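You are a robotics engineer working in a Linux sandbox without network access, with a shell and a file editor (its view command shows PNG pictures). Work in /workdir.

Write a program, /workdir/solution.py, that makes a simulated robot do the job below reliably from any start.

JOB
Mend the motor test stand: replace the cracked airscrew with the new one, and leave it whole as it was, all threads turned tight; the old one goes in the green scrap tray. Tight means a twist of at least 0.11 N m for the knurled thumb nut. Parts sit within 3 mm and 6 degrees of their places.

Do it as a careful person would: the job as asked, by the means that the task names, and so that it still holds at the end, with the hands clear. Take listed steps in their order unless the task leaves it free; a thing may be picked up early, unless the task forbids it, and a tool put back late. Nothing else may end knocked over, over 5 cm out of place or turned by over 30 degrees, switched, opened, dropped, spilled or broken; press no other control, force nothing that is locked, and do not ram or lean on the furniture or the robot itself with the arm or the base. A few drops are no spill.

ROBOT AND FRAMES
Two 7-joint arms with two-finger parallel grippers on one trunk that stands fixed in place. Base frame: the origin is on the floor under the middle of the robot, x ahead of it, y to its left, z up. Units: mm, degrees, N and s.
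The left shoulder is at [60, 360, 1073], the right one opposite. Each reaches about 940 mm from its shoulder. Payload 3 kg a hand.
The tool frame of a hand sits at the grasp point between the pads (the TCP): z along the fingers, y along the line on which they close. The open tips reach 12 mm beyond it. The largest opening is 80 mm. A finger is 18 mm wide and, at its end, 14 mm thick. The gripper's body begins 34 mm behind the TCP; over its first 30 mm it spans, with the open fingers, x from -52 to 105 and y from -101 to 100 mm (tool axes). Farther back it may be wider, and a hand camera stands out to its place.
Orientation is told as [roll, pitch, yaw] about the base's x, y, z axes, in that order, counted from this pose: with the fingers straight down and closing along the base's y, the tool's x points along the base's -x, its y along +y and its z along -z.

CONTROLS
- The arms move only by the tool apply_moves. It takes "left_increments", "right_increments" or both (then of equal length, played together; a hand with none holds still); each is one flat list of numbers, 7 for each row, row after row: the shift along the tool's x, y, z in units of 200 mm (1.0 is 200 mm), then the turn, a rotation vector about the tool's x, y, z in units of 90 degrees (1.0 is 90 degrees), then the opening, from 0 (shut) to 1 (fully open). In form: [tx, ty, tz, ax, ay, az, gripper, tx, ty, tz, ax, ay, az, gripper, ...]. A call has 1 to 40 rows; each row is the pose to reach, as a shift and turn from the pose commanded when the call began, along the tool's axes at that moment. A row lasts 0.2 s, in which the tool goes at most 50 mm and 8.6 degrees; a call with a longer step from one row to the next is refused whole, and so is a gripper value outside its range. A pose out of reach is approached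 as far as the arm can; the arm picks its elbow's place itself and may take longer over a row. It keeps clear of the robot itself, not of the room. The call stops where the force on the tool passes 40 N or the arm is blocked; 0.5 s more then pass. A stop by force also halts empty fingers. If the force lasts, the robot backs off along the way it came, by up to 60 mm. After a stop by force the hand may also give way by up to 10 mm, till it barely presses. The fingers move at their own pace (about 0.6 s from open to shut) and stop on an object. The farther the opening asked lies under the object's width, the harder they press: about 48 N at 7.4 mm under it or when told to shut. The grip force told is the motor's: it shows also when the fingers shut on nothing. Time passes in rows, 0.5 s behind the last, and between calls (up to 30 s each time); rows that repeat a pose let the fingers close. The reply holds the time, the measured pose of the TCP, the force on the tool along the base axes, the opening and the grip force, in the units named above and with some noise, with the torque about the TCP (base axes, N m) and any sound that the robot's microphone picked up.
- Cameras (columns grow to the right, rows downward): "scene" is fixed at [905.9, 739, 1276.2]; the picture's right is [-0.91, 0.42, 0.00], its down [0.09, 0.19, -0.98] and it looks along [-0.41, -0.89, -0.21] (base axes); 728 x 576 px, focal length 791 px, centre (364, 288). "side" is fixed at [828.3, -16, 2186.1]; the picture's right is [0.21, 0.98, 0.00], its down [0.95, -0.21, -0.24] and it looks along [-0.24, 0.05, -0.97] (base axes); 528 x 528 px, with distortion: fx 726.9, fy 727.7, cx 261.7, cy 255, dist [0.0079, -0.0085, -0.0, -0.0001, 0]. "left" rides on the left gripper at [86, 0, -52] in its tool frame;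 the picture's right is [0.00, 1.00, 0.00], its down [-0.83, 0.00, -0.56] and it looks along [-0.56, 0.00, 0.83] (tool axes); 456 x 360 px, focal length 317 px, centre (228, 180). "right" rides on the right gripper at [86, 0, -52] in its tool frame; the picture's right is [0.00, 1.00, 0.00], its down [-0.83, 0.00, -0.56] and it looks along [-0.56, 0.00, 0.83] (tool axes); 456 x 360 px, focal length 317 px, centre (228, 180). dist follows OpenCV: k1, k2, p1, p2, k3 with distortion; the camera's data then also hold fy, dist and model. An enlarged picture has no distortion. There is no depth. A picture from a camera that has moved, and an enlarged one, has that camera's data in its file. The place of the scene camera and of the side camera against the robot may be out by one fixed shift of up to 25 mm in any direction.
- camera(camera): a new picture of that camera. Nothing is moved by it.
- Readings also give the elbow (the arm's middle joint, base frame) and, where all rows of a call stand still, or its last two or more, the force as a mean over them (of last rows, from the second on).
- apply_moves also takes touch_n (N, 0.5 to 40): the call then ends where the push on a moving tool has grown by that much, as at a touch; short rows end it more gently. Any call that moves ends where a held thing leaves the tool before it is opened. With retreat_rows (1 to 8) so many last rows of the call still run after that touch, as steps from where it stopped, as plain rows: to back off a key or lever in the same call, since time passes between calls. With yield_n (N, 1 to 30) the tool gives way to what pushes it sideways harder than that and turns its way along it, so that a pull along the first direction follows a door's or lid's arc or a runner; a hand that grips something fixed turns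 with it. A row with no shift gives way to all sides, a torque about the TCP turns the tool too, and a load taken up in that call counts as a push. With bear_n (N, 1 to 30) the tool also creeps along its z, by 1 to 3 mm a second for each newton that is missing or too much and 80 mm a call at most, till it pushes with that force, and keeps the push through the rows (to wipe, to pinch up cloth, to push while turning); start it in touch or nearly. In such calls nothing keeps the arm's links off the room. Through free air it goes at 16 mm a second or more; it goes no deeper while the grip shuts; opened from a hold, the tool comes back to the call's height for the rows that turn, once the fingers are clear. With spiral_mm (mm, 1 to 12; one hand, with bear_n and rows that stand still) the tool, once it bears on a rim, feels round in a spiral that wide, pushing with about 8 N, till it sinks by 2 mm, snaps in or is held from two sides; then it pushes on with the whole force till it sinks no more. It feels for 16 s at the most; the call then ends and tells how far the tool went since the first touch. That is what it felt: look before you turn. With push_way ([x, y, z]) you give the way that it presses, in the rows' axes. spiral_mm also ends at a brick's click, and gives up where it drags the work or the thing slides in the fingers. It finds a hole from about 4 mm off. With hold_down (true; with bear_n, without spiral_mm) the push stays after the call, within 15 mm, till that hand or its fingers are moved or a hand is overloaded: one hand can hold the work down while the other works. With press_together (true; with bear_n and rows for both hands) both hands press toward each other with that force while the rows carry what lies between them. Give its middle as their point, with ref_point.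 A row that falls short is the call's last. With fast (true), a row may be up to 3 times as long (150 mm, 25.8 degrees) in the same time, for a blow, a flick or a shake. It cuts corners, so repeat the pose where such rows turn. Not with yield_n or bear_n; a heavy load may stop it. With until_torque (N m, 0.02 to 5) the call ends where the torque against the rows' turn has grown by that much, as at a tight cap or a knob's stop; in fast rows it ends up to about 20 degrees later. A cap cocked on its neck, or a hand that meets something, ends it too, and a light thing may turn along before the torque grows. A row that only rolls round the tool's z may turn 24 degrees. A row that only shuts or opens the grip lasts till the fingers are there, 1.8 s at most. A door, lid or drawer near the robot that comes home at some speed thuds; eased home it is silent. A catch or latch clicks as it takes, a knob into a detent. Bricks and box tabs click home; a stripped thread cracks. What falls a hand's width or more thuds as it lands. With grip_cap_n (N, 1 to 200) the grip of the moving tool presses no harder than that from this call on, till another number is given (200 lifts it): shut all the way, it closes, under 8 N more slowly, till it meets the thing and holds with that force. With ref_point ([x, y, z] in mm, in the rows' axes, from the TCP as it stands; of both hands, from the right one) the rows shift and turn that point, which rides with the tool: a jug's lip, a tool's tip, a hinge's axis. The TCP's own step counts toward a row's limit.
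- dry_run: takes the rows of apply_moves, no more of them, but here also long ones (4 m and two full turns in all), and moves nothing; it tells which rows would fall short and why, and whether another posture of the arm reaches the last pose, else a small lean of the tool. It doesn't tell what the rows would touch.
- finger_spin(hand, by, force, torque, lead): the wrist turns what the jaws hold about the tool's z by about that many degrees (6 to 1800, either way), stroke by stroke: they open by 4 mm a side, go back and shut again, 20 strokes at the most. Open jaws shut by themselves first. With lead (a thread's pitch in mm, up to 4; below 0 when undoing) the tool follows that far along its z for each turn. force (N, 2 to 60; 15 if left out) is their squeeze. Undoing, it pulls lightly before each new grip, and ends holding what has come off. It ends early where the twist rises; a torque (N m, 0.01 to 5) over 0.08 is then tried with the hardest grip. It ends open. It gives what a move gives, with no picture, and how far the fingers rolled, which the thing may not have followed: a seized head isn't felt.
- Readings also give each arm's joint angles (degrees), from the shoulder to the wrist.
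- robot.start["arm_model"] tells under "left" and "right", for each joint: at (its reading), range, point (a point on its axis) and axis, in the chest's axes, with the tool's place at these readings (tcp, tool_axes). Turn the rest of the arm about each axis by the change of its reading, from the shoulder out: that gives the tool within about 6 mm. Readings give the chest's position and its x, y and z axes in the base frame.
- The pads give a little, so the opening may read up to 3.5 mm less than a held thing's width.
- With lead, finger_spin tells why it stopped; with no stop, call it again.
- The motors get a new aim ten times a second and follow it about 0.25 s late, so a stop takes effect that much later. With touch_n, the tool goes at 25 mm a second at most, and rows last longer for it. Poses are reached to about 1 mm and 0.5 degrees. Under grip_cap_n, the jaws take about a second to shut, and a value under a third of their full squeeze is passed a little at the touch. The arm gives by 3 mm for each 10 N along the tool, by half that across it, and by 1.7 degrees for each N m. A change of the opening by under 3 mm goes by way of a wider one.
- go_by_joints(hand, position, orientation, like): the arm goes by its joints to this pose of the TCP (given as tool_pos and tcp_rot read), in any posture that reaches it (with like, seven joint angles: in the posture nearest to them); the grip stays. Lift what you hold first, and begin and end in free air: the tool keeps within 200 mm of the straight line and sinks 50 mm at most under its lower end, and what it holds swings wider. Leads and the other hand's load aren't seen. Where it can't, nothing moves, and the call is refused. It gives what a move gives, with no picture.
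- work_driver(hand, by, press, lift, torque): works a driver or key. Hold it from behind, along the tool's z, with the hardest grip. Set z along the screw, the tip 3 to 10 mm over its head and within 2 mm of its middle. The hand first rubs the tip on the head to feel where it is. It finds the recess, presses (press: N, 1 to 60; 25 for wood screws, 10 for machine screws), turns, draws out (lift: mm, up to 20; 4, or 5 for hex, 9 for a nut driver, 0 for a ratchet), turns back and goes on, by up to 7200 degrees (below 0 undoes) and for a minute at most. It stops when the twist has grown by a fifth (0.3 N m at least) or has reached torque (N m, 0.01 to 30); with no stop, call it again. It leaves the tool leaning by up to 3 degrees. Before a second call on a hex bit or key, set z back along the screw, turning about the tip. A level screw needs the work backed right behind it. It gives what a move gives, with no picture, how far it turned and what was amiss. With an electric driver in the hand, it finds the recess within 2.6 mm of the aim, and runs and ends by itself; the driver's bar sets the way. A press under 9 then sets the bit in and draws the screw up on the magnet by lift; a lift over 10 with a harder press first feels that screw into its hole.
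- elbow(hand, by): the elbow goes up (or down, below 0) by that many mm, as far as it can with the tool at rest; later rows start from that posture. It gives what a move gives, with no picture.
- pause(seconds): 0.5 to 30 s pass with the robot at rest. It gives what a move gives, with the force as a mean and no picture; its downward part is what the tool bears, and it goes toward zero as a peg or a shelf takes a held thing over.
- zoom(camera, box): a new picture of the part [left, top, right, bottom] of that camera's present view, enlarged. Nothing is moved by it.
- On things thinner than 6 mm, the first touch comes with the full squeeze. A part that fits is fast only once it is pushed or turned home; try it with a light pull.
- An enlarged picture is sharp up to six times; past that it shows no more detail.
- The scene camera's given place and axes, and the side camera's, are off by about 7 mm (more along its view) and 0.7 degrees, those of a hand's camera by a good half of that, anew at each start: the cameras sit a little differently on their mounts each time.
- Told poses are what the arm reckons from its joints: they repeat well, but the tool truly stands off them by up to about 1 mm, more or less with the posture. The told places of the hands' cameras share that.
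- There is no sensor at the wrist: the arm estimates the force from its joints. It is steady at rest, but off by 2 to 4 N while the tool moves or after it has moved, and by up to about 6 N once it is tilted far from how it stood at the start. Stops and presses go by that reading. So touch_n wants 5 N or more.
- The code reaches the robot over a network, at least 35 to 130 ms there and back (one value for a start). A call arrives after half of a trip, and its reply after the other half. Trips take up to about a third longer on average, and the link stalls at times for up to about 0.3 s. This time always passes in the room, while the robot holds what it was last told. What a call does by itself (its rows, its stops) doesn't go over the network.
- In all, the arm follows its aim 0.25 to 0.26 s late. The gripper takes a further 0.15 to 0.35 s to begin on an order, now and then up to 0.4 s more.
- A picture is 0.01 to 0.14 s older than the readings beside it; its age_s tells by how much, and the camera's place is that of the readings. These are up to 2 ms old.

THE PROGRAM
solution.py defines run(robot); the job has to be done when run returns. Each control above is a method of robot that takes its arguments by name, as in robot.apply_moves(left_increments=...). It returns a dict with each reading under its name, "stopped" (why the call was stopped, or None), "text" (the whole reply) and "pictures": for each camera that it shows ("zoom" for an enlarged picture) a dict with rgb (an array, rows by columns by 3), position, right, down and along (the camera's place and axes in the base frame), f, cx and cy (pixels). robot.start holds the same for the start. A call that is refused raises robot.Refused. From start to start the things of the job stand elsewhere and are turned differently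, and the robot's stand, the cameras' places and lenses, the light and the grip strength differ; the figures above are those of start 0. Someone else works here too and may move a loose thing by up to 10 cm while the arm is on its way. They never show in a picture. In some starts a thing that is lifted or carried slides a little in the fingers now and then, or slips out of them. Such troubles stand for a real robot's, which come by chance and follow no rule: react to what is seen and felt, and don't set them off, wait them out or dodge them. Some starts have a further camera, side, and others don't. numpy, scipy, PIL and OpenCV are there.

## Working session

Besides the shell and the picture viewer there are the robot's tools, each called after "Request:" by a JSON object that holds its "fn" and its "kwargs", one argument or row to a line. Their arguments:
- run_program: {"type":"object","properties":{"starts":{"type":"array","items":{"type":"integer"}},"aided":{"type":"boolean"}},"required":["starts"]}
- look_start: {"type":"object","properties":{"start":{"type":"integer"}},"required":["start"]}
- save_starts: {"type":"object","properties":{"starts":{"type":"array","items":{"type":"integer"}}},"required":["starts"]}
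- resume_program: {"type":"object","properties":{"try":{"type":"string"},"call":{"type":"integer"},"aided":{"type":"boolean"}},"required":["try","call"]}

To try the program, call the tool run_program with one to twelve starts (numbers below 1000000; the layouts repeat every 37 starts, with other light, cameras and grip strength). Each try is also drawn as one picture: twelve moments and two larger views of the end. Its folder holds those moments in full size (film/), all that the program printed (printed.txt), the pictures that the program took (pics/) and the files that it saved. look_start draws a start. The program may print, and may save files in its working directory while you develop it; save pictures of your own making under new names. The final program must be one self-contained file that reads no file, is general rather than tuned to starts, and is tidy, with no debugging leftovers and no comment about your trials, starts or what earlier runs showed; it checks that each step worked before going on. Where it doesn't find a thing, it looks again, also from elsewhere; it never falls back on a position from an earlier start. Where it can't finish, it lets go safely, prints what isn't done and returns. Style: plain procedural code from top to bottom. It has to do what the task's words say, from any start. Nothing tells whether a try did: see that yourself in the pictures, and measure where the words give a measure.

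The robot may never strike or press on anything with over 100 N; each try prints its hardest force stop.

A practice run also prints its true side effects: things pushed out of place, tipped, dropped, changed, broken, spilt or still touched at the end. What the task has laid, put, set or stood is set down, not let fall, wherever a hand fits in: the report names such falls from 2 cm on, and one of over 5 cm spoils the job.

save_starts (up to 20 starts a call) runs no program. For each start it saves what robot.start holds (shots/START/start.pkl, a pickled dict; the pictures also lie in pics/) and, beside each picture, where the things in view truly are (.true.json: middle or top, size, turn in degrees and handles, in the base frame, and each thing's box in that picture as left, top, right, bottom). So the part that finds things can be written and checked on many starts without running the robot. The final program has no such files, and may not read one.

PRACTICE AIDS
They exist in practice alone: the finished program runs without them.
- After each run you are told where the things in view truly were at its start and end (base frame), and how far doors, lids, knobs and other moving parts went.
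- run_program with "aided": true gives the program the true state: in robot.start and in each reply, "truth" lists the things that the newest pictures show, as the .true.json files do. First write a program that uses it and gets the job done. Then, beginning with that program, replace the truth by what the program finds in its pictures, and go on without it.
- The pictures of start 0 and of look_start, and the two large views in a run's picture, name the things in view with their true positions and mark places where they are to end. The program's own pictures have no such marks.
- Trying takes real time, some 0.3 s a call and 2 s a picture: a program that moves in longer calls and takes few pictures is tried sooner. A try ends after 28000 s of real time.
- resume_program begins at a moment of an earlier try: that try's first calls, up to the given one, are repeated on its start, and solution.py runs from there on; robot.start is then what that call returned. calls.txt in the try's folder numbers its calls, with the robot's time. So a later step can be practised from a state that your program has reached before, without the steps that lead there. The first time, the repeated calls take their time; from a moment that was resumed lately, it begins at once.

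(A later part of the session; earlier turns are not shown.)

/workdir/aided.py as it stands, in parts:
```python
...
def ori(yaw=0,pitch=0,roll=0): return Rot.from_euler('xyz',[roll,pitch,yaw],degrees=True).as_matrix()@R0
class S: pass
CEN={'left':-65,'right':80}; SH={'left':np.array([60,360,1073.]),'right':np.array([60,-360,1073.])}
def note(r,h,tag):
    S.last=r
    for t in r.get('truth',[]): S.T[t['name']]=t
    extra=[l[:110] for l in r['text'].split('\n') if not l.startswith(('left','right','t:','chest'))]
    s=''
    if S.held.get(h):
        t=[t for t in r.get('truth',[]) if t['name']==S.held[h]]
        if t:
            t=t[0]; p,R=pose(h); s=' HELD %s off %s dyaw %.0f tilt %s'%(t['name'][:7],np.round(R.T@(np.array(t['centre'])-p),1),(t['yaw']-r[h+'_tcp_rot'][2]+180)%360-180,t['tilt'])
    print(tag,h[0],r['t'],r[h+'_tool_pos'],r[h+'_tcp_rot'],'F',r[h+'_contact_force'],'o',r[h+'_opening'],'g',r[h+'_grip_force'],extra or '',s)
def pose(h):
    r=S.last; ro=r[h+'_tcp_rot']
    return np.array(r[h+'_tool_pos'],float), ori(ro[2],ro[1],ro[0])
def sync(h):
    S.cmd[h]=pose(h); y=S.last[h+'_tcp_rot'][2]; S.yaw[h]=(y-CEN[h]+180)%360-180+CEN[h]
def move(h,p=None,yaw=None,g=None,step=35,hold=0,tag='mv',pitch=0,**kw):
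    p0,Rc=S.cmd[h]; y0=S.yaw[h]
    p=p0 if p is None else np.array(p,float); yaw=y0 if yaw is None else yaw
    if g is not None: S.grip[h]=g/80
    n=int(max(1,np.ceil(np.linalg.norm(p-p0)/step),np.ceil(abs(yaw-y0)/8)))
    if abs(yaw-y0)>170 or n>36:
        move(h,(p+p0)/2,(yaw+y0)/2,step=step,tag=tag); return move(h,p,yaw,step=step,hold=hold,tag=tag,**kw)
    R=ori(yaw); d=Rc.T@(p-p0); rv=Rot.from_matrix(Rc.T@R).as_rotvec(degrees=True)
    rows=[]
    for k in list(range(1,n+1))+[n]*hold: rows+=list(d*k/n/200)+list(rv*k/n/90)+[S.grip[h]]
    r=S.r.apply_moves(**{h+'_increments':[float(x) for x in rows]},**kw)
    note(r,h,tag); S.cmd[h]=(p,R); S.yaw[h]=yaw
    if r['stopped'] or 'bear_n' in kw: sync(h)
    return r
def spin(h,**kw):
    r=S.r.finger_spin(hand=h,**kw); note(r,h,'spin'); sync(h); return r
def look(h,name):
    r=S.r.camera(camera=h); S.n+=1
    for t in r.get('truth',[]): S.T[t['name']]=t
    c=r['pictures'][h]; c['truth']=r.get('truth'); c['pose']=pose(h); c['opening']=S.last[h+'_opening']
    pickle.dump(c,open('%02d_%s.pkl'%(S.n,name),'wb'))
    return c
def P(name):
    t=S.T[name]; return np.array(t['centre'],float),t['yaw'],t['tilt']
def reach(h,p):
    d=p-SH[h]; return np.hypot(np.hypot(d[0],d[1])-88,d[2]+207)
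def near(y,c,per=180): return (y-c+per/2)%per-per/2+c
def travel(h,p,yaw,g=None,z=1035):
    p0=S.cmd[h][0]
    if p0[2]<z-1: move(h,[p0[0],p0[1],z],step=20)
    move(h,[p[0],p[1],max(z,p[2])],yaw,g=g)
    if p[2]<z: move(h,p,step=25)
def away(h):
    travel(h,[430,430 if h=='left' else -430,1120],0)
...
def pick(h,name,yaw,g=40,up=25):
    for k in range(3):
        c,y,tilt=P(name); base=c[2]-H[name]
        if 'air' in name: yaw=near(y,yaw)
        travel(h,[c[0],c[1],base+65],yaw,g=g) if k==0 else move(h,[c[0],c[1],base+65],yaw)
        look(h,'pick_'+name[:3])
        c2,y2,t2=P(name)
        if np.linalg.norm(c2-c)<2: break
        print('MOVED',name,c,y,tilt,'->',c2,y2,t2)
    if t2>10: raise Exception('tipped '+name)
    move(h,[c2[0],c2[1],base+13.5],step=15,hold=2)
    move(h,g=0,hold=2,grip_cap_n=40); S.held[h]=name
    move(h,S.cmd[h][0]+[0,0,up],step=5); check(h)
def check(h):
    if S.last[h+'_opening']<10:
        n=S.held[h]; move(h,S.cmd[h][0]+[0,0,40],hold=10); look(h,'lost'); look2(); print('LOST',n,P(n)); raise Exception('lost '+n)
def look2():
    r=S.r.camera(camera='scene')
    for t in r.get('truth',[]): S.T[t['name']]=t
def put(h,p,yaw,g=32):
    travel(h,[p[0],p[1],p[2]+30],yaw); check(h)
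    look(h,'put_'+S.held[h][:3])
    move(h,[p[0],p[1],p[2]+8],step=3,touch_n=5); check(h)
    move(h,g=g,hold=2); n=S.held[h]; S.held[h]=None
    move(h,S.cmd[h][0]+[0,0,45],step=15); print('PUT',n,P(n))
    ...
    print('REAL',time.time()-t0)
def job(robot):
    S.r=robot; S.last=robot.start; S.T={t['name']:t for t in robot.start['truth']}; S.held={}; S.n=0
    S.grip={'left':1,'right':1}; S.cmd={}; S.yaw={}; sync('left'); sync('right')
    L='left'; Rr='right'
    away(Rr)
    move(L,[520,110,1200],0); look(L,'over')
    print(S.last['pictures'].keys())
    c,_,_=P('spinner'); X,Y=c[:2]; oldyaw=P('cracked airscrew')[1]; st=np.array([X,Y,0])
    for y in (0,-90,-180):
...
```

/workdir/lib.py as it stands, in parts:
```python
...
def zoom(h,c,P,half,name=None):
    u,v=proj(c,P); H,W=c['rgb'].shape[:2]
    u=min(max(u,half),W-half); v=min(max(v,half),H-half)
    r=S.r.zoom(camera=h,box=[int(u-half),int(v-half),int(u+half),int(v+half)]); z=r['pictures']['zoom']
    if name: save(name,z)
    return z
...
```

View /workdir/v/m.png

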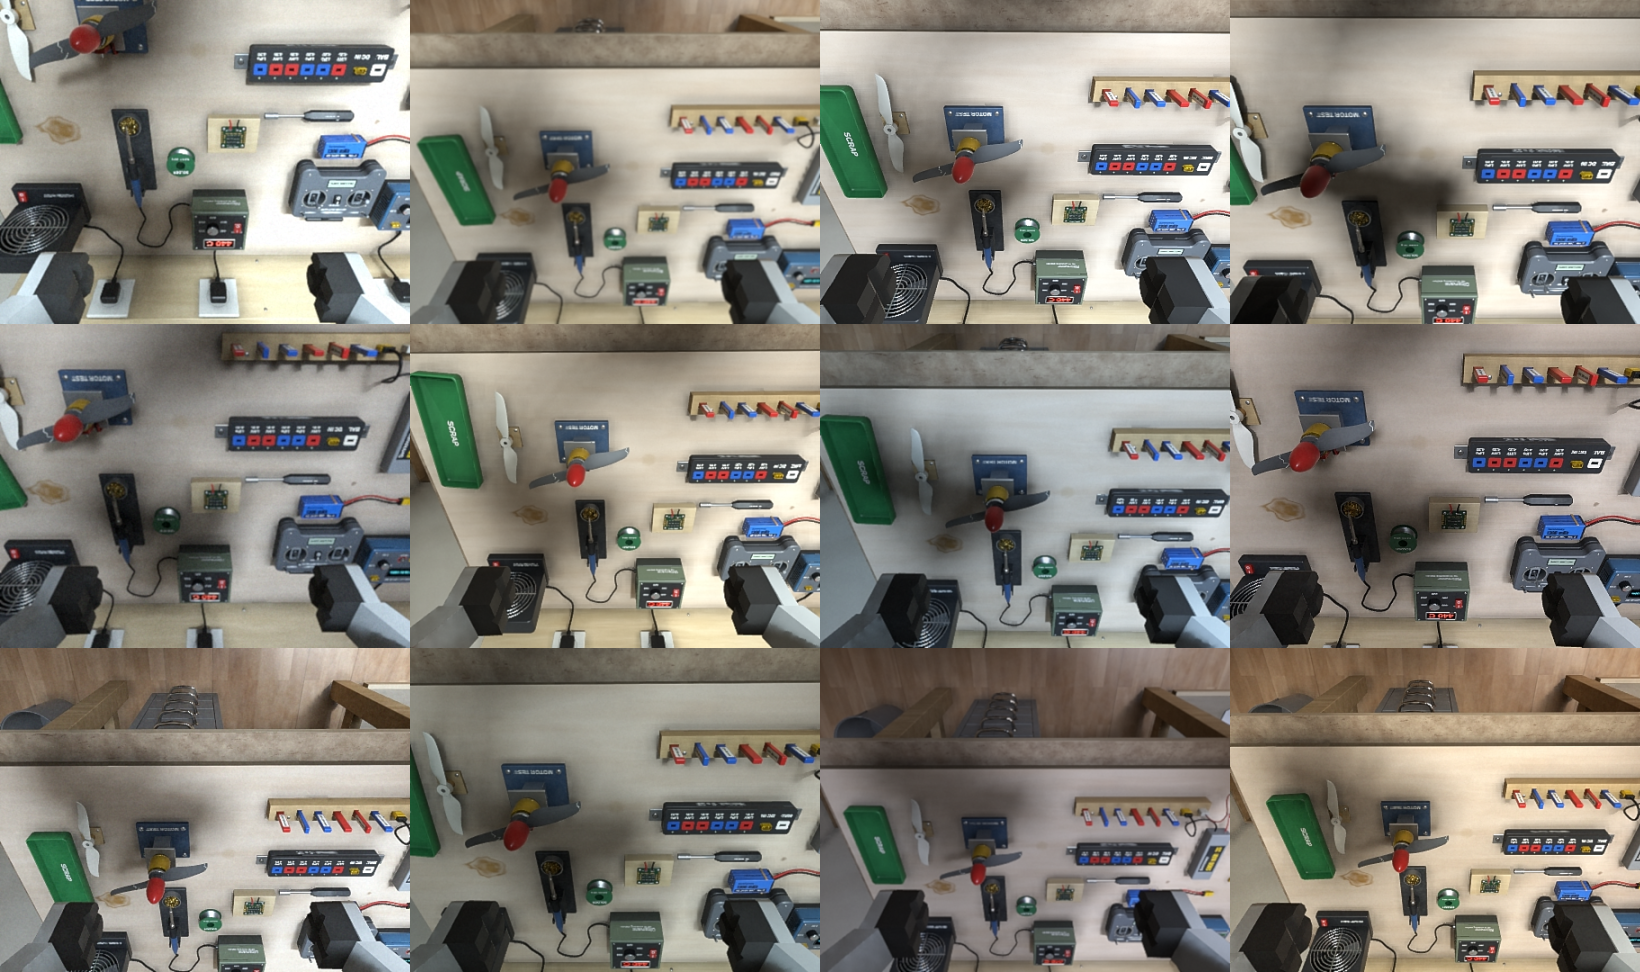

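View /workdir/v/m2.png

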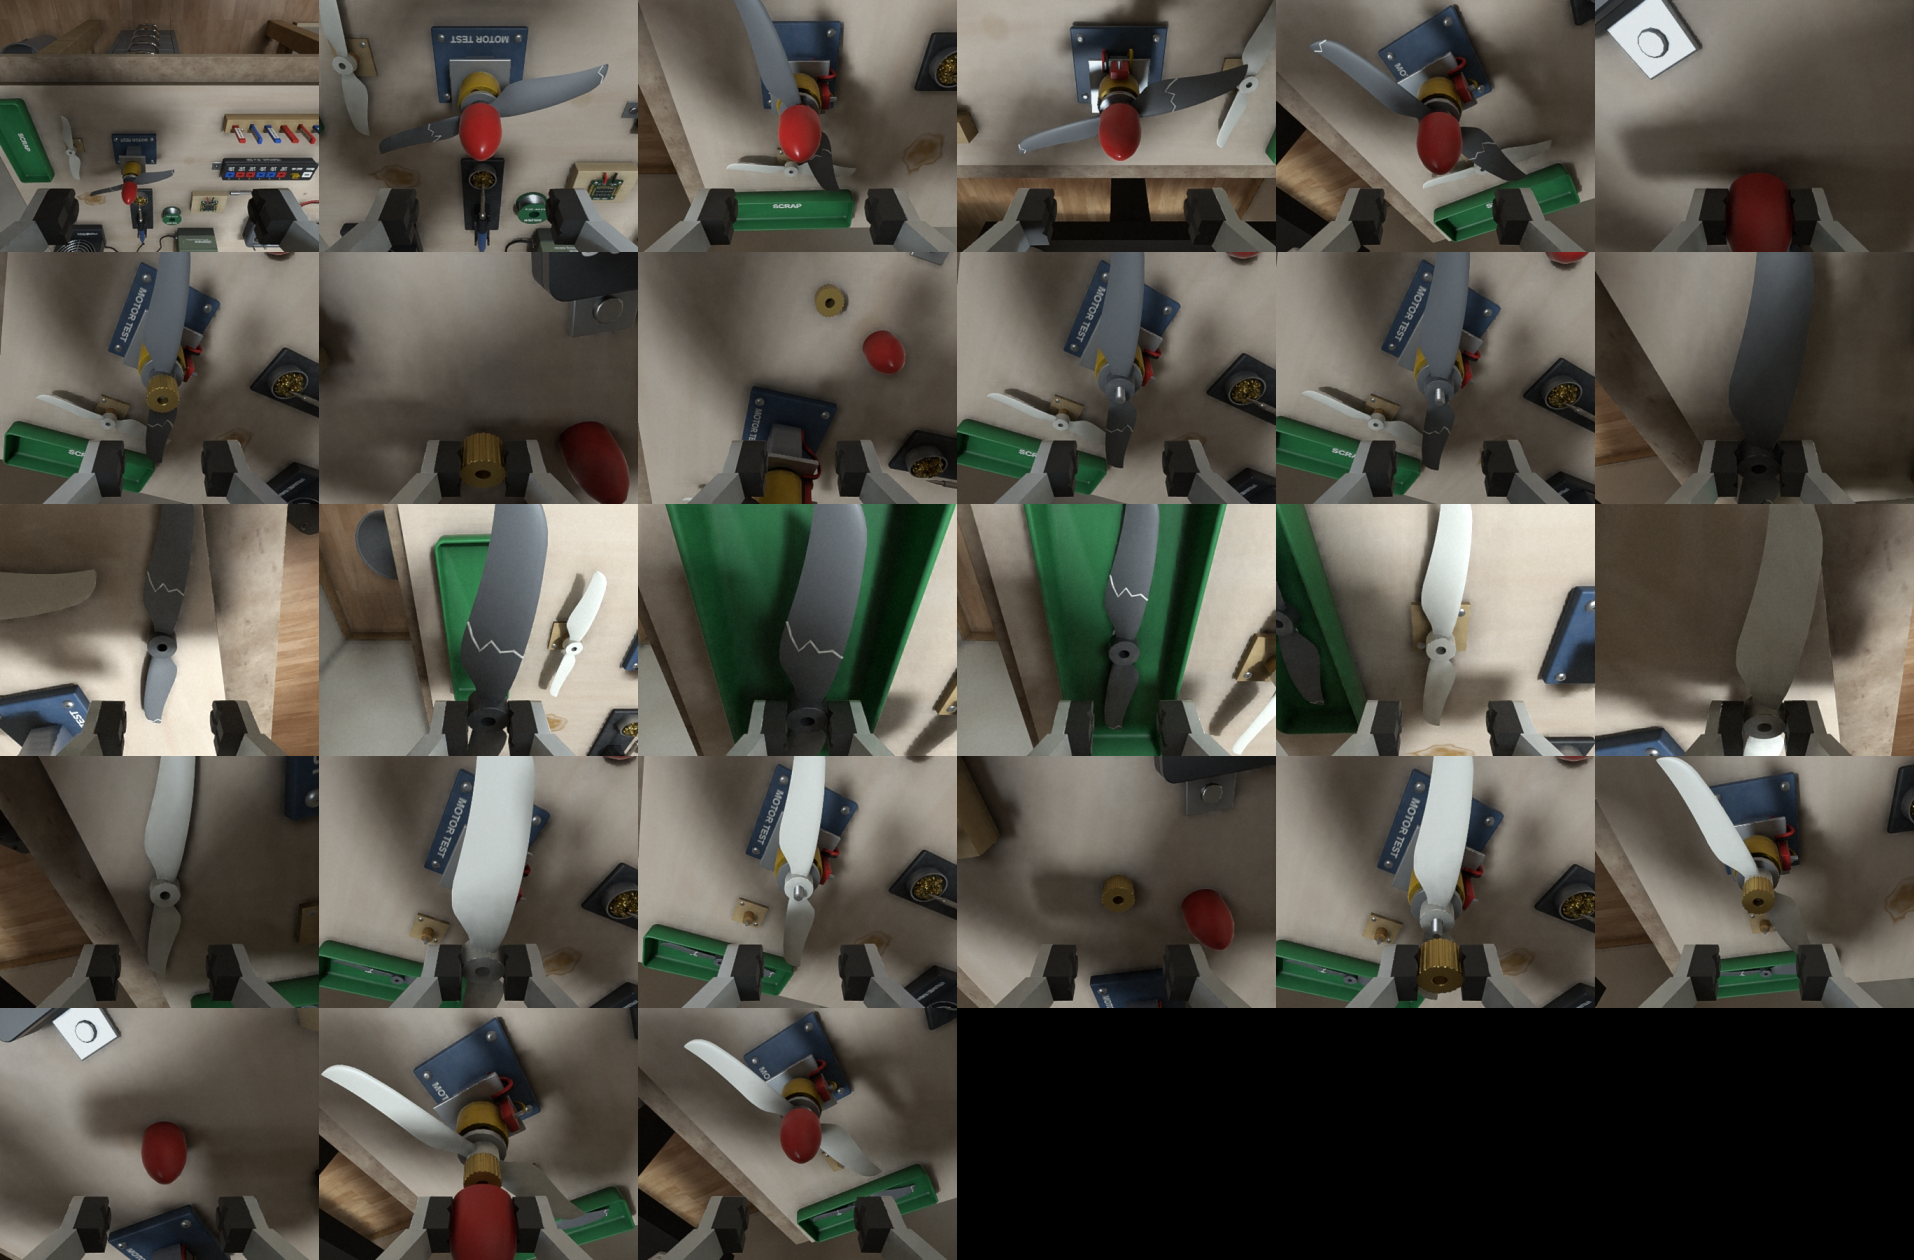

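```bash
cd /workdir; python3 - <<'E'
s=open('aided.py').read()
s=s.replace("if not l.startswith(('left','right','t:','chest'))]","if not l.startswith(('left','right','t:','chest','stops so'))]").replace("l[:110]","l[:75]")
s=s.replace("""    if r['stopped'] or 'bear_n' in kw: sync(h)
""","""    if r['stopped'] or 'bear_n' in kw: sync(h)
    if r['stopped'] and 'limit' in r['stopped']: raise Exception('hit')
    if S.held.get(h) and g is None and (r[h+'_opening']<10 or (r['stopped'] and 'left the tool' in r['stopped'])):
        n=S.held[h]; S.held[h]=None; print('LOSING',n,'at',pose(h)[0])
        move(h,S.cmd[h][0]+[0,0,50],hold=8); move(h,g=40,hold=2); look(h,'lost'); look2(); print('LOST',n,P(n)); raise Lost(n)
""")
s=s.replace("class S: pass","class S: pass\nclass Lost(Exception): pass")
a=s.index("def look(h,name)"); b=s.index("def P(name)")
s=s[:a]+'''def look(h,name,at=None,half=None):
    if at is None: r=S.r.camera(camera=h); c=r['pictures'][h]
    else:
        p,R=pose(h); d=R.T@(np.array(at)-p)-[86,0,-52]; z=d@[-.562,0,.827]; u=228+317*d[1]/z; v=180+317*(d@[-.827,0,-.562])/z
        hv=half; hu=half*456/360; u=np.clip(u,hu,456-hu); v=np.clip(v,hv,360-hv)
        r=S.r.zoom(camera=h,box=[int(u-hu),int(v-hv),int(u+hu),int(v+hv)]); c=r['pictures']['zoom']
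    S.n+=1
    for t in r.get('truth',[]): S.T[t['name']]=t
    c['truth']=dict(S.T); c['pose']=pose(h); c['opening']=S.last[h+'_opening']; c['hand']=h; c['held']=S.held.get(h)
    pickle.dump(c,open('%02d_%s.pkl'%(S.n,name),'wb'))
    return c
def inhand(h):
    n=S.held[h][:3]; look(h,'held_'+n); look(h,'zheld_'+n,pose(h)[0]-[0,0,8],70)
'''+s[b:]
a=s.index("def check(h)"); b=s.index("def look2")
s=s[:a]+"def check(h): pass\n"+s[b:]
s=s.replace("    if t2>10: raise","    look(h,'zpick_'+name[:3],c2,60)\n    if 10<t2<170: raise")
s=s.replace("    look(h,'put_'+S.held[h][:3])\n","    inhand(h)\n")
a=s.index("def job(robot)")
s=s[:a]+'''def retry(f):
    for k in range(3):
        try: return f(k)
        except Lost: pass
    raise Exception('too many')
def job(robot):
    S.r=robot; S.last=robot.start; S.T={t['name']:t for t in robot.start['truth']}; S.held={}; S.n=0
    S.grip={'left':1,'right':1}; S.cmd={}; S.yaw={}; sync('left'); sync('right')
    L='left'; Rr='right'; NUT='knurled thumb nut'; OLD='cracked airscrew'; NEW='new airscrew'
    away(Rr)
    move(L,[520,110,1200],0); look(L,'over')
    c,_,_=P('spinner'); X,Y=c[:2]; oldyaw=P(OLD)[1]; st=np.array([X,Y,0]); sp=c
    look(L,'zcal',sp,40)
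    travel(L,st+[55,115,T+25],-120,g=20,z=1060); move(L,st+[55,115,T],touch_n=5,step=3,tag='touch')
    move(L,S.cmd[L][0]+[0,0,10])
    for y,d in ((0,[0,0,1055]),(-90,[0,0,1055]),(-180,[0,0,1055]),(-120,[-20,-50,1100])):
        travel(L,st+d,y,g=60,z=1055); look(L,'zcal',sp,60)
    look(L,'cal')
    away(L)
    u=st[:2]-SH[Rr][:2]; dist=np.linalg.norm(u); u/=dist; a=np.degrees(np.arctan2(u[1],u[0]))
    for back,dz,dy in ((max(0,dist-740),1055,0),(max(0,dist-740)+60,1160,-25),(max(0,dist-740),1055,30)):
        travel(Rr,[*(st[:2]-u*back),dz],a+dy,z=1055); look(Rr,'zcal',sp,60)
    travel(Rr,[X-150,Y-200,1150],0); look(Rr,'overR')
    away(Rr)
    def f(k):
        travel(L,[X,Y,1055],-120,z=1055)
        pick(L,'spinner',-120,g=50); put(L,st+[55,115,T],-120,g=45)
    retry(f)
    travel(L,[X,Y,1040],-65,g=36); look(L,'nut'); look(L,'znut',[X,Y,984],60)
    move(L,[X,Y,T+109+13.5],hold=2,step=15,grip_cap_n=200)
    r=spin(L,by=-360,force=30,lead=-1.0,torque=0.4)
    for k in range(5):
        S.grip[L]=0.4; move(L,[X,Y,P(NUT)[0][2]+6],hold=1)
        r=spin(L,by=-1080,force=15,lead=-1.0)
        if r['stopped'] and 'come off' in r['stopped']: break
    S.grip[L]=0; S.held[L]=NUT
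    def f(k):
        if k: pick(L,NUT,-100)
        else: move(L,S.cmd[L][0]+[0,0,20],step=4,grip_cap_n=40)
        put(L,st+[0,140,T],-100)
    retry(f)
    relay=st+[-115,-75,T]
    shaft=np.array([X,Y,1035.])
    h=Rr if reach(Rr,shaft)<700 else L
    print('HAND',h,reach(Rr,shaft),reach(L,shaft))
    if h==L:
        def f(k): pick(L,OLD,CEN[L],up=28); put(L,relay,-105)
        retry(f)
    away(L); h=Rr
    def f(k):
        travel(h,[X-60,Y-220,1120],0); look(h,'tray')
        pick(h,OLD,CEN[h],up=28)
        tray,ty,_=P('scrap tray')
        travel(h,[tray[0]-60,tray[1]+40,1035],0); look(h,'trayheld')
        tray2,ty,_=P('scrap tray')
        if np.linalg.norm(tray-tray2)>2: print('MOVED tray',tray,tray2)
        put(h,[tray2[0],tray2[1],T+4],near(ty+90,0),g=30); look(h,'intray')
        print('TRAY',tray2,ty,P('scrap tray'))
    retry(f)
    if reach(L,P(NEW)[0]+[0,0,60])>700:
        def f(k): pick(Rr,NEW,0); put(Rr,relay,75)
        retry(f)
    away(Rr); h=L
    def f(k):
        pick(L,NEW,-40)
        travel(h,[X,Y,1010],near(oldyaw,CEN[h])); inhand(h)
        move(h,[X,Y,T+98+11],step=2,touch_n=6)
        for k in range(3):
            if pose(h)[0][2]<T+98+15.5: break
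            move(h,hold=4,bear_n=10,spiral_mm=3)
        move(h,g=35,hold=2); S.held[h]=None
    retry(f)
    move(h,[X,Y,1040],step=20); look(h,'seated'); look(h,'zseated',[X,Y,977],60); print('NEW',P(NEW))
    def f(k):
        pick(L,NUT,-100)
        travel(L,[X,Y,1010],-65); inhand(L)
        move(L,[X,Y,T+109+15],step=2,touch_n=5)
        move(L,hold=4,bear_n=8,spiral_mm=3,grip_cap_n=200)
    retry(f); S.held[L]=None
    for k in range(5):
        r=spin(L,by=900,force=15,lead=1.0,torque=0.2)
        if r['stopped']: break
        S.grip[L]=0.4; move(L,[X,Y,max(T+109+13.5,P(NUT)[0][2]+7)],hold=1)
    S.grip[L]=0.45
    move(L,[X,Y,1040],step=20); look(L,'tight'); look(L,'ztight',[X,Y,984],60); print('NUT',P(NUT),P(NEW))
    def f(k):
        pick(L,'spinner',-120,g=50)
        travel(L,[X,Y,1015],-120); inhand(L)
        move(L,[X,Y,T+111+10],step=2,touch_n=5)
        p=S.cmd[L][0]
        move(L,p-[0,0,4],step=1,hold=2); move(L,p,step=2)
        move(L,g=50,hold=2); S.held[L]=None
    retry(f)
    move(L,[X,Y,1060],step=20); look(L,'done'); look(L,'zdone',sp,60); print('SPIN',P('spinner'),P(NEW))
    away(L)
'''
open('aided.py','w').write(s)
E
cp aided.py solution.py
```

```text
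(no output)
```

Request:
{"fn": "run_program", "kwargs": {
  "starts": [0,1,2,3,4,5,6,7,8,9,10,11],
  "aided": true
}}

```text
start 0: the program ran to its end; ended at 696 s after 153 calls; force stops 0; side effects: none; picture: runs/010_start0/film.png
truly, at the start (base frame, mm): new airscrew middle [600.0, 20.0, 890.0], turned 0.0 degrees; spinner middle [610.0, 155.0, 998.0], turned -90.0 degrees; cracked airscrew middle [610.0, 155.0, 971.0], turned -65.0 degrees; green scrap tray top [697.0, -78.0, 872.0], turned -90.0 degrees; scrap tray middle [697.0, -78.0, 880.0], turned -90.0 degrees; speed controller board middle [790.0, 340.0, 882.0], turned -90.0 degrees; brass wool ball middle [770.0, 160.0, 888.0], turned -90.0 degrees
truly, at the end (base frame, mm): new airscrew middle [611.0, 155.0, 971.0], turned -71.0 degrees; spinner middle [610.0, 155.0, 998.0], turned -85.0 degrees; cracked airscrew middle [695.0, -76.0, 877.0], turned 180.0 degrees; green scrap tray top [697.0, -78.0, 872.0], turned -90.0 degrees; nut driver middle [755.0, 470.0, 877.0], turned 180.0 degrees; speed controller board middle [790.0, 340.0, 882.0], turned -90.0 degrees
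truly, parts that move: temperature dial turns from 0 (shut) to 240 (open) degrees: 0 at the start, 0 to 0 on the way, 0 at the end; soldering station switch turns from -12 (shut) to 12 (open) degrees: -12 at the start, -12 to -12 on the way, -12 at the end; pitch stick turns from 0 (shut) to 27 (open) degrees: -0 at the start, -0 to -0 on the way, -0 at the end; roll gimbal turns from 0 (shut) to 25 (open) degrees: 0 at the start, 0 to 0 on the way, 0 at the end; fan rotor turns from 0 (shut) to 360 (open) degrees: 0 at the start, 0 to 0 on the way, 0 at the end; fume fan switch turns from -12 (shut) to 12 (open) degrees: -12 at the start, -12 to -12 on the way, -12 at the end
] 
mv l 559.0 [609.7, 155.2, 990.6] [-0.1, 0.1, 112.1] F [-1.2, -0.7, 0.9] o 32.4 g 0.0  
spin l 627.9 [608.6, 155.6, 992.4] [0.1, 0.6, 123.7] F [1.0, -1.1, 1.1] o 31.2 g 0.0 ['fingers rolled: 890.0', 'strokes: 6'] 
mv l 628.9 [610.3, 154.7, 990.8] [-0.3, 0.4, 123.7] F [-0.5, -0.2, 1.0] o 31.2 g 0.1  
spin l 669.1 [609.9, 154.8, 990.7] [0.0, 0.1, -154.6] F [-0.2, -2.0, 0.4] o 31.7 g 0.2 ['fingers rolled: 273.0', 'strokes: 4', 'stopped: the twist at the wrist rose to the torque asked for'] 
mv l 670.3 [609.5, 155.3, 1039.3] [0.1, 0.1, -154.6] F [0.2, -1.9, -2.0] o 35.8 g 0.0  
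NUT (array([610., 155., 984.]), -118.0, 0) (array([611., 155., 971.]), -71.0, 0)
mv l 672.0 [664.4, 269.4, 1035.6] [-0.1, -0.3, -119.8] F [0.3, -1.9, 0.9] o 49.7 g 0.0  
mv l 673.6 [663.7, 268.5, 933.0] [-0.1, -0.1, -120.0] F [0.6, -1.8, 0.6] o 49.7 g 0.0  
mv l 675.5 [664.2, 269.1, 880.8] [-0.1, -0.1, -120.0] F [0.3, -0.9, 1.0] o 49.7 g 0.1  
mv l 677.4 [664.2, 269.1, 880.9] [-0.1, -0.1, -120.0] F [0.5, -0.8, 0.9] o 26.6 g 36.4  
mv l 679.0 [664.3, 269.0, 905.7] [-0.1, -0.2, -120.0] F [0.3, -0.2, -0.2] o 27.4 g 0.0   HELD spinner off [-0.2 -0.3 -6.3] dyaw 28 tilt 0
mv l 680.9 [663.4, 269.3, 1035.0] [-0.1, -0.2, -120.0] F [0.4, -1.9, -0.5] o 26.4 g 35.0   HELD spinner off [ 0.   0.7 -6. ] dyaw 35 tilt 0
mv l 682.3 [609.8, 155.5, 1034.7] [-0.1, -0.1, -120.0] F [0.4, -1.9, 0.9] o 26.4 g 34.7   HELD spinner off [ 0.5 -0.1 -5.3] dyaw 35 tilt 0
mv l 683.0 [610.1, 154.9, 1015.1] [0.0, -0.1, -120.0] F [0.5, -2.3, 1.3] o 26.4 g 34.9   HELD spinner off [ 0.  -0.1 -5.9] dyaw 35 tilt 0
mv l 686.5 [610.1, 155.0, 992.0] [0.0, -0.1, -120.1] F [-2.3, -1.3, -1.8] o 26.4 g 34.7 ['heard: snap', 'stopped in row 13 (left hand): the force on the tool changed by as much as ']  HELD spinner off [-0.1 -0.1 -6. ] dyaw 35 tilt 0
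mv l 688.2 [610.1, 155.0, 992.0] [0.0, -0.1, -120.0] F [-4.9, -0.2, 6.4] o 26.4 g 35.0   HELD spinner off [-0.1 -0.1 -6. ] dyaw 35 tilt 0
mv l 689.2 [610.1, 155.0, 992.0] [0.0, -0.1, -120.0] F [-1.5, -1.5, -2.6] o 26.4 g 34.8   HELD spinner off [-0.1 -0.1 -6. ] dyaw 35 tilt 0
mv l 690.8 [610.2, 154.8, 992.6] [0.0, -0.1, -120.0] F [-1.2, -0.9, -0.7] o 49.4 g 0.1   HELD spinner off [ 0.1 -0.3 -5.4] dyaw 35 tilt 0
mv l 692.3 [609.8, 155.1, 1060.8] [-0.1, -0.1, -120.0] F [0.4, -2.3, -0.7] o 49.4 g 0.0  
SPIN (array([610., 155., 998.]), -85.0, 0) (array([611., 155., 971.]), -71.0, 0)
mv l 696.2 [429.6, 429.4, 1120.8] [-0.1, 0.1, 0.2] F [1.7, -1.9, 0.7] o 49.4 g 0.1  
REAL 873.2674531936646

start 1: the program ran to its end; ended at 587 s after 164 calls; force stops 0; side effects: none; picture: runs/010_start1/film.png
truly, at the start (base frame, mm): new airscrew middle [700.0, -80.0, 890.0], turned 0.0 degrees; spinner middle [710.0, 55.0, 998.0], turned -90.0 degrees; cracked airscrew middle [710.0, 55.0, 971.0], turned -65.0 degrees; green scrap tray top [783.0, -165.0, 872.0], turned 95.0 degrees; stick cell middle [635.0, 260.0, 906.0], turned -90.0 degrees; stick cell middle [635.0, 292.0, 906.0], turned 0.0 degrees; stick cell middle [635.0, 324.0, 906.0], turned -90.0 degrees; stick cell middle [635.0, 356.0, 906.0], turned 90.0 degrees
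truly, at the end (base frame, mm): new airscrew middle [710.0, 55.0, 971.0], turned -59.0 degrees; spinner middle [710.0, 55.0, 998.0], turned -90.0 degrees; cracked airscrew middle [784.0, -166.0, 877.0], turned -176.0 degrees; green scrap tray top [783.0, -165.0, 872.0], turned 95.0 degrees; stick cell middle [635.0, 420.0, 906.0], turned -90.0 degrees; stick cell middle [635.0, 388.0, 906.0], turned 0.0 degrees; field pack plug middle [635.0, 456.0, 900.0], turned -90.0 degrees; stick cell middle [635.0, 356.0, 906.0], turned 90.0 degrees; balance plug middle [635.0, 490.0, 897.0], turned -90.0 degrees; stick cell middle [635.0, 324.0, 906.0], turned -90.0 degrees; balance lead middle [636.0, 538.0, 894.0]; stick cell middle [635.0, 292.0, 906.0], turned 0.0 degrees; field pack lead middle [668.0, 486.0, 903.0]; stick cell middle [635.0, 260.0, 906.0], turned -90.0 degrees; field pack middle [765.0, 555.0, 882.0], turned 180.0 degrees
truly, parts that move: fan rotor turns from 0 (shut) to 360 (open) degrees: 0 at the start, 0 to 0 on the way, 0 at the end; fume fan switch turns from -12 (shut) to 12 (open) degrees: -12 at the start, -12 to -12 on the way, -12 at the end
['fingers rolled: 900.0', 'strokes: 7'] 
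mv l 447.6 [709.8, 54.9, 994.5] [0.2, -0.2, -65.5] F [-0.4, 0.5, -1.2] o 31.7 g 0.1  
spin l 510.7 [709.4, 54.4, 992.6] [0.1, -0.2, -67.3] F [-1.0, -1.0, 0.1] o 30.7 g 0.1 ['fingers rolled: 900.0', 'strokes: 7'] 
mv l 512.2 [710.5, 54.7, 992.9] [0.1, 0.3, -67.2] F [1.2, -0.4, -0.3] o 31.7 g 0.1  
spin l 560.5 [709.4, 54.5, 992.4] [0.0, 0.0, -63.0] F [2.1, -1.5, -0.1] o 30.4 g 0.1 ['fingers rolled: 410.0', 'strokes: 6', 'stopped: the twist at the wrist rose to the torque asked for'] 
mv l 561.7 [710.2, 55.1, 1040.7] [0.0, 0.0, -63.0] F [1.6, -0.4, -2.6] o 35.5 g 0.1  
NUT (array([710.,  55., 984.]), -99.0, 0) (array([710.,  55., 971.]), -59.0, 0)
mv l 563.9 [765.4, 169.5, 1035.1] [-0.1, 0.1, -120.4] F [0.8, -1.0, -2.3] o 49.6 g 0.0  
mv l 565.5 [764.4, 169.6, 933.6] [0.0, 0.2, -120.1] F [0.8, -1.5, -0.6] o 49.6 g 0.1  
mv l 567.4 [764.6, 169.5, 881.1] [0.0, 0.2, -120.1] F [1.5, -0.2, 0.0] o 49.6 g 0.1  
mv l 569.0 [764.7, 169.5, 881.2] [0.0, 0.2, -120.1] F [1.3, 0.0, 0.0] o 26.6 g 42.1  
mv l 570.5 [765.0, 169.8, 906.4] [0.0, 0.2, -120.1] F [1.3, 0.7, -0.9] o 26.6 g 41.7   HELD spinner off [ 1.1 -0.6 -5.6] dyaw 30 tilt 0
mv l 572.5 [765.1, 169.9, 1035.3] [0.0, 0.1, -120.1] F [1.4, -1.3, -1.4] o 26.6 g 41.6   HELD spinner off [ 0.9 -0.6 -5.7] dyaw 30 tilt 0
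mv l 573.8 [709.6, 55.1, 1035.3] [0.0, 0.3, -120.0] F [0.8, 0.7, -0.2] o 26.6 g 41.5   HELD spinner off [ 0.1  0.4 -5.7] dyaw 30 tilt 0
mv l 574.6 [710.2, 54.8, 1015.8] [0.0, 0.2, -120.1] F [1.0, -0.3, -0.4] o 26.6 g 42.0   HELD spinner off [ 0.6  0.6 -5.2] dyaw 30 tilt 0
mv l 578.1 [709.8, 54.4, 992.1] [0.0, 0.1, -120.0] F [-0.7, 1.2, -0.3] o 26.6 g 41.8 ['heard: snap', 'stopped in row 13 (left hand): the force on the tool changed by as much as ']  HELD spinner off [ 0.6 -0.1 -5.9] dyaw 30 tilt 0
mv l 579.8 [709.8, 54.3, 992.0] [0.1, 0.1, -120.1] F [-0.2, 0.6, 4.8] o 26.6 g 42.6   HELD spinner off [ 0.7 -0.2 -6. ] dyaw 30 tilt 0
mv l 580.8 [709.8, 54.3, 992.0] [0.0, 0.1, -120.1] F [1.0, 0.1, -2.2] o 26.6 g 42.2   HELD spinner off [ 0.7 -0.2 -6. ] dyaw 30 tilt 0
mv l 582.3 [710.0, 54.6, 992.5] [0.0, 0.1, -120.1] F [0.4, -0.7, -0.1] o 49.6 g 0.1   HELD spinner off [ 0.4 -0.2 -5.5] dyaw 30 tilt 0
mv l 583.7 [709.9, 55.4, 1060.4] [0.0, 0.1, -120.1] F [0.4, 0.0, -2.7] o 49.6 g 0.1  
SPIN (array([710.,  55., 998.]), -90.0, 0) (array([710.,  55., 971.]), -59.0, 0)
mv l 587.4 [429.6, 430.6, 1120.2] [0.0, -0.1, 0.3] F [0.7, -0.6, 0.6] o 49.6 g 0.0  
REAL 746.7209610939026

start 2: the program ran to its end; ended at 595 s after 178 calls; force stops 0; side effects: none; picture: runs/010_start2/film.png
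truly, at the start (base frame, mm): new airscrew middle [700.0, -80.0, 890.0], turned 0.0 degrees; spinner middle [710.0, 55.0, 998.0], turned -90.0 degrees; cracked airscrew middle [710.0, 55.0, 971.0], turned -65.0 degrees; green scrap tray top [742.0, -168.0, 872.0], turned -90.0 degrees; stick cell middle [635.0, 260.0, 906.0], turned -90.0 degrees; stick cell middle [635.0, 292.0, 906.0], turned 0.0 degrees; stick cell middle [635.0, 324.0, 906.0], turned -90.0 degrees; scrap tray middle [742.0, -168.0, 880.0], turned -90.0 degrees; stick cell middle [635.0, 356.0, 906.0], turned 90.0 degrees; stick cell middle [635.0, 388.0, 906.0], turned 0.0 degrees
truly, at the end (base frame, mm): new airscrew middle [710.0, 55.0, 971.0], turned -65.0 degrees; spinner middle [710.0, 55.0, 998.0], turned -91.0 degrees; cracked airscrew middle [741.0, -167.0, 877.0], turned 0.0 degrees; green scrap tray top [742.0, -168.0, 872.0], turned -90.0 degrees; stick cell middle [635.0, 420.0, 906.0], turned -90.0 degrees; stick cell middle [635.0, 388.0, 906.0], turned 0.0 degrees; field pack plug middle [635.0, 456.0, 900.0], turned -90.0 degrees; stick cell middle [635.0, 356.0, 906.0], turned 90.0 degrees; balance plug middle [635.0, 490.0, 897.0], turned -90.0 degrees; stick cell middle [635.0, 324.0, 906.0], turned -90.0 degrees; balance lead middle [636.0, 538.0, 894.0]; stick cell middle [635.0, 292.0, 906.0], turned 0.0 degrees; field pack lead middle [668.0, 486.0, 903.0]; stick cell middle [635.0, 260.0, 906.0], turned -90.0 degrees; field pack middle [765.0, 555.0, 882.0], turned 180.0 degrees
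truly, parts that move: fan rotor turns from 0 (shut) to 360 (open) degrees: 0 at the start, 0 to 0 on the way, 0 at the end; fume fan switch turns from -12 (shut) to 12 (open) degrees: -12 at the start, -12 to -12 on the way, -12 at the end
d: 900.0', 'strokes: 7'] 
mv l 463.5 [709.6, 55.6, 994.8] [0.4, 0.1, -66.5] F [-0.3, 1.2, 0.0] o 31.7 g 0.1  
spin l 526.2 [710.0, 54.9, 994.2] [-0.2, 0.3, -68.8] F [0.1, -0.3, 0.8] o 30.7 g 0.0 ['fingers rolled: 900.0', 'strokes: 7'] 
mv l 527.7 [709.9, 54.9, 991.9] [-0.2, 0.3, -68.8] F [-0.5, -0.6, 0.3] o 31.7 g 0.0  
spin l 567.9 [709.2, 53.8, 992.1] [0.0, -0.2, -117.6] F [-0.9, -0.1, 1.2] o 30.7 g 0.0 ['fingers rolled: 402.0', 'strokes: 5', 'stopped: the twist at the wrist rose to the torque asked for'] 
mv l 569.0 [710.2, 54.9, 1040.4] [0.0, -0.2, -117.6] F [-0.2, 0.5, -0.8] o 35.6 g 0.1  
NUT (array([710.,  55., 984.]), -80.0, 0) (array([710.,  55., 971.]), -65.0, 0)
mv l 570.5 [765.8, 169.8, 1034.4] [-0.1, -0.3, -119.8] F [-0.5, 0.3, 0.7] o 49.5 g 0.1  
mv l 572.1 [764.9, 169.7, 933.7] [0.0, -0.1, -119.8] F [0.3, 0.6, 0.5] o 49.5 g 0.1  
mv l 574.0 [765.5, 169.7, 881.0] [-0.1, -0.2, -119.8] F [0.1, 1.1, -0.8] o 49.5 g 0.0  
mv l 576.0 [765.5, 169.8, 881.1] [-0.1, -0.2, -119.7] F [-0.1, 0.6, -0.9] o 26.7 g 38.8  
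mv l 577.5 [765.5, 170.3, 906.2] [-0.1, -0.2, -119.7] F [0.1, -0.5, -1.9] o 26.7 g 38.8   HELD spinner off [-0.5 -0.3 -5.8] dyaw 29 tilt 1
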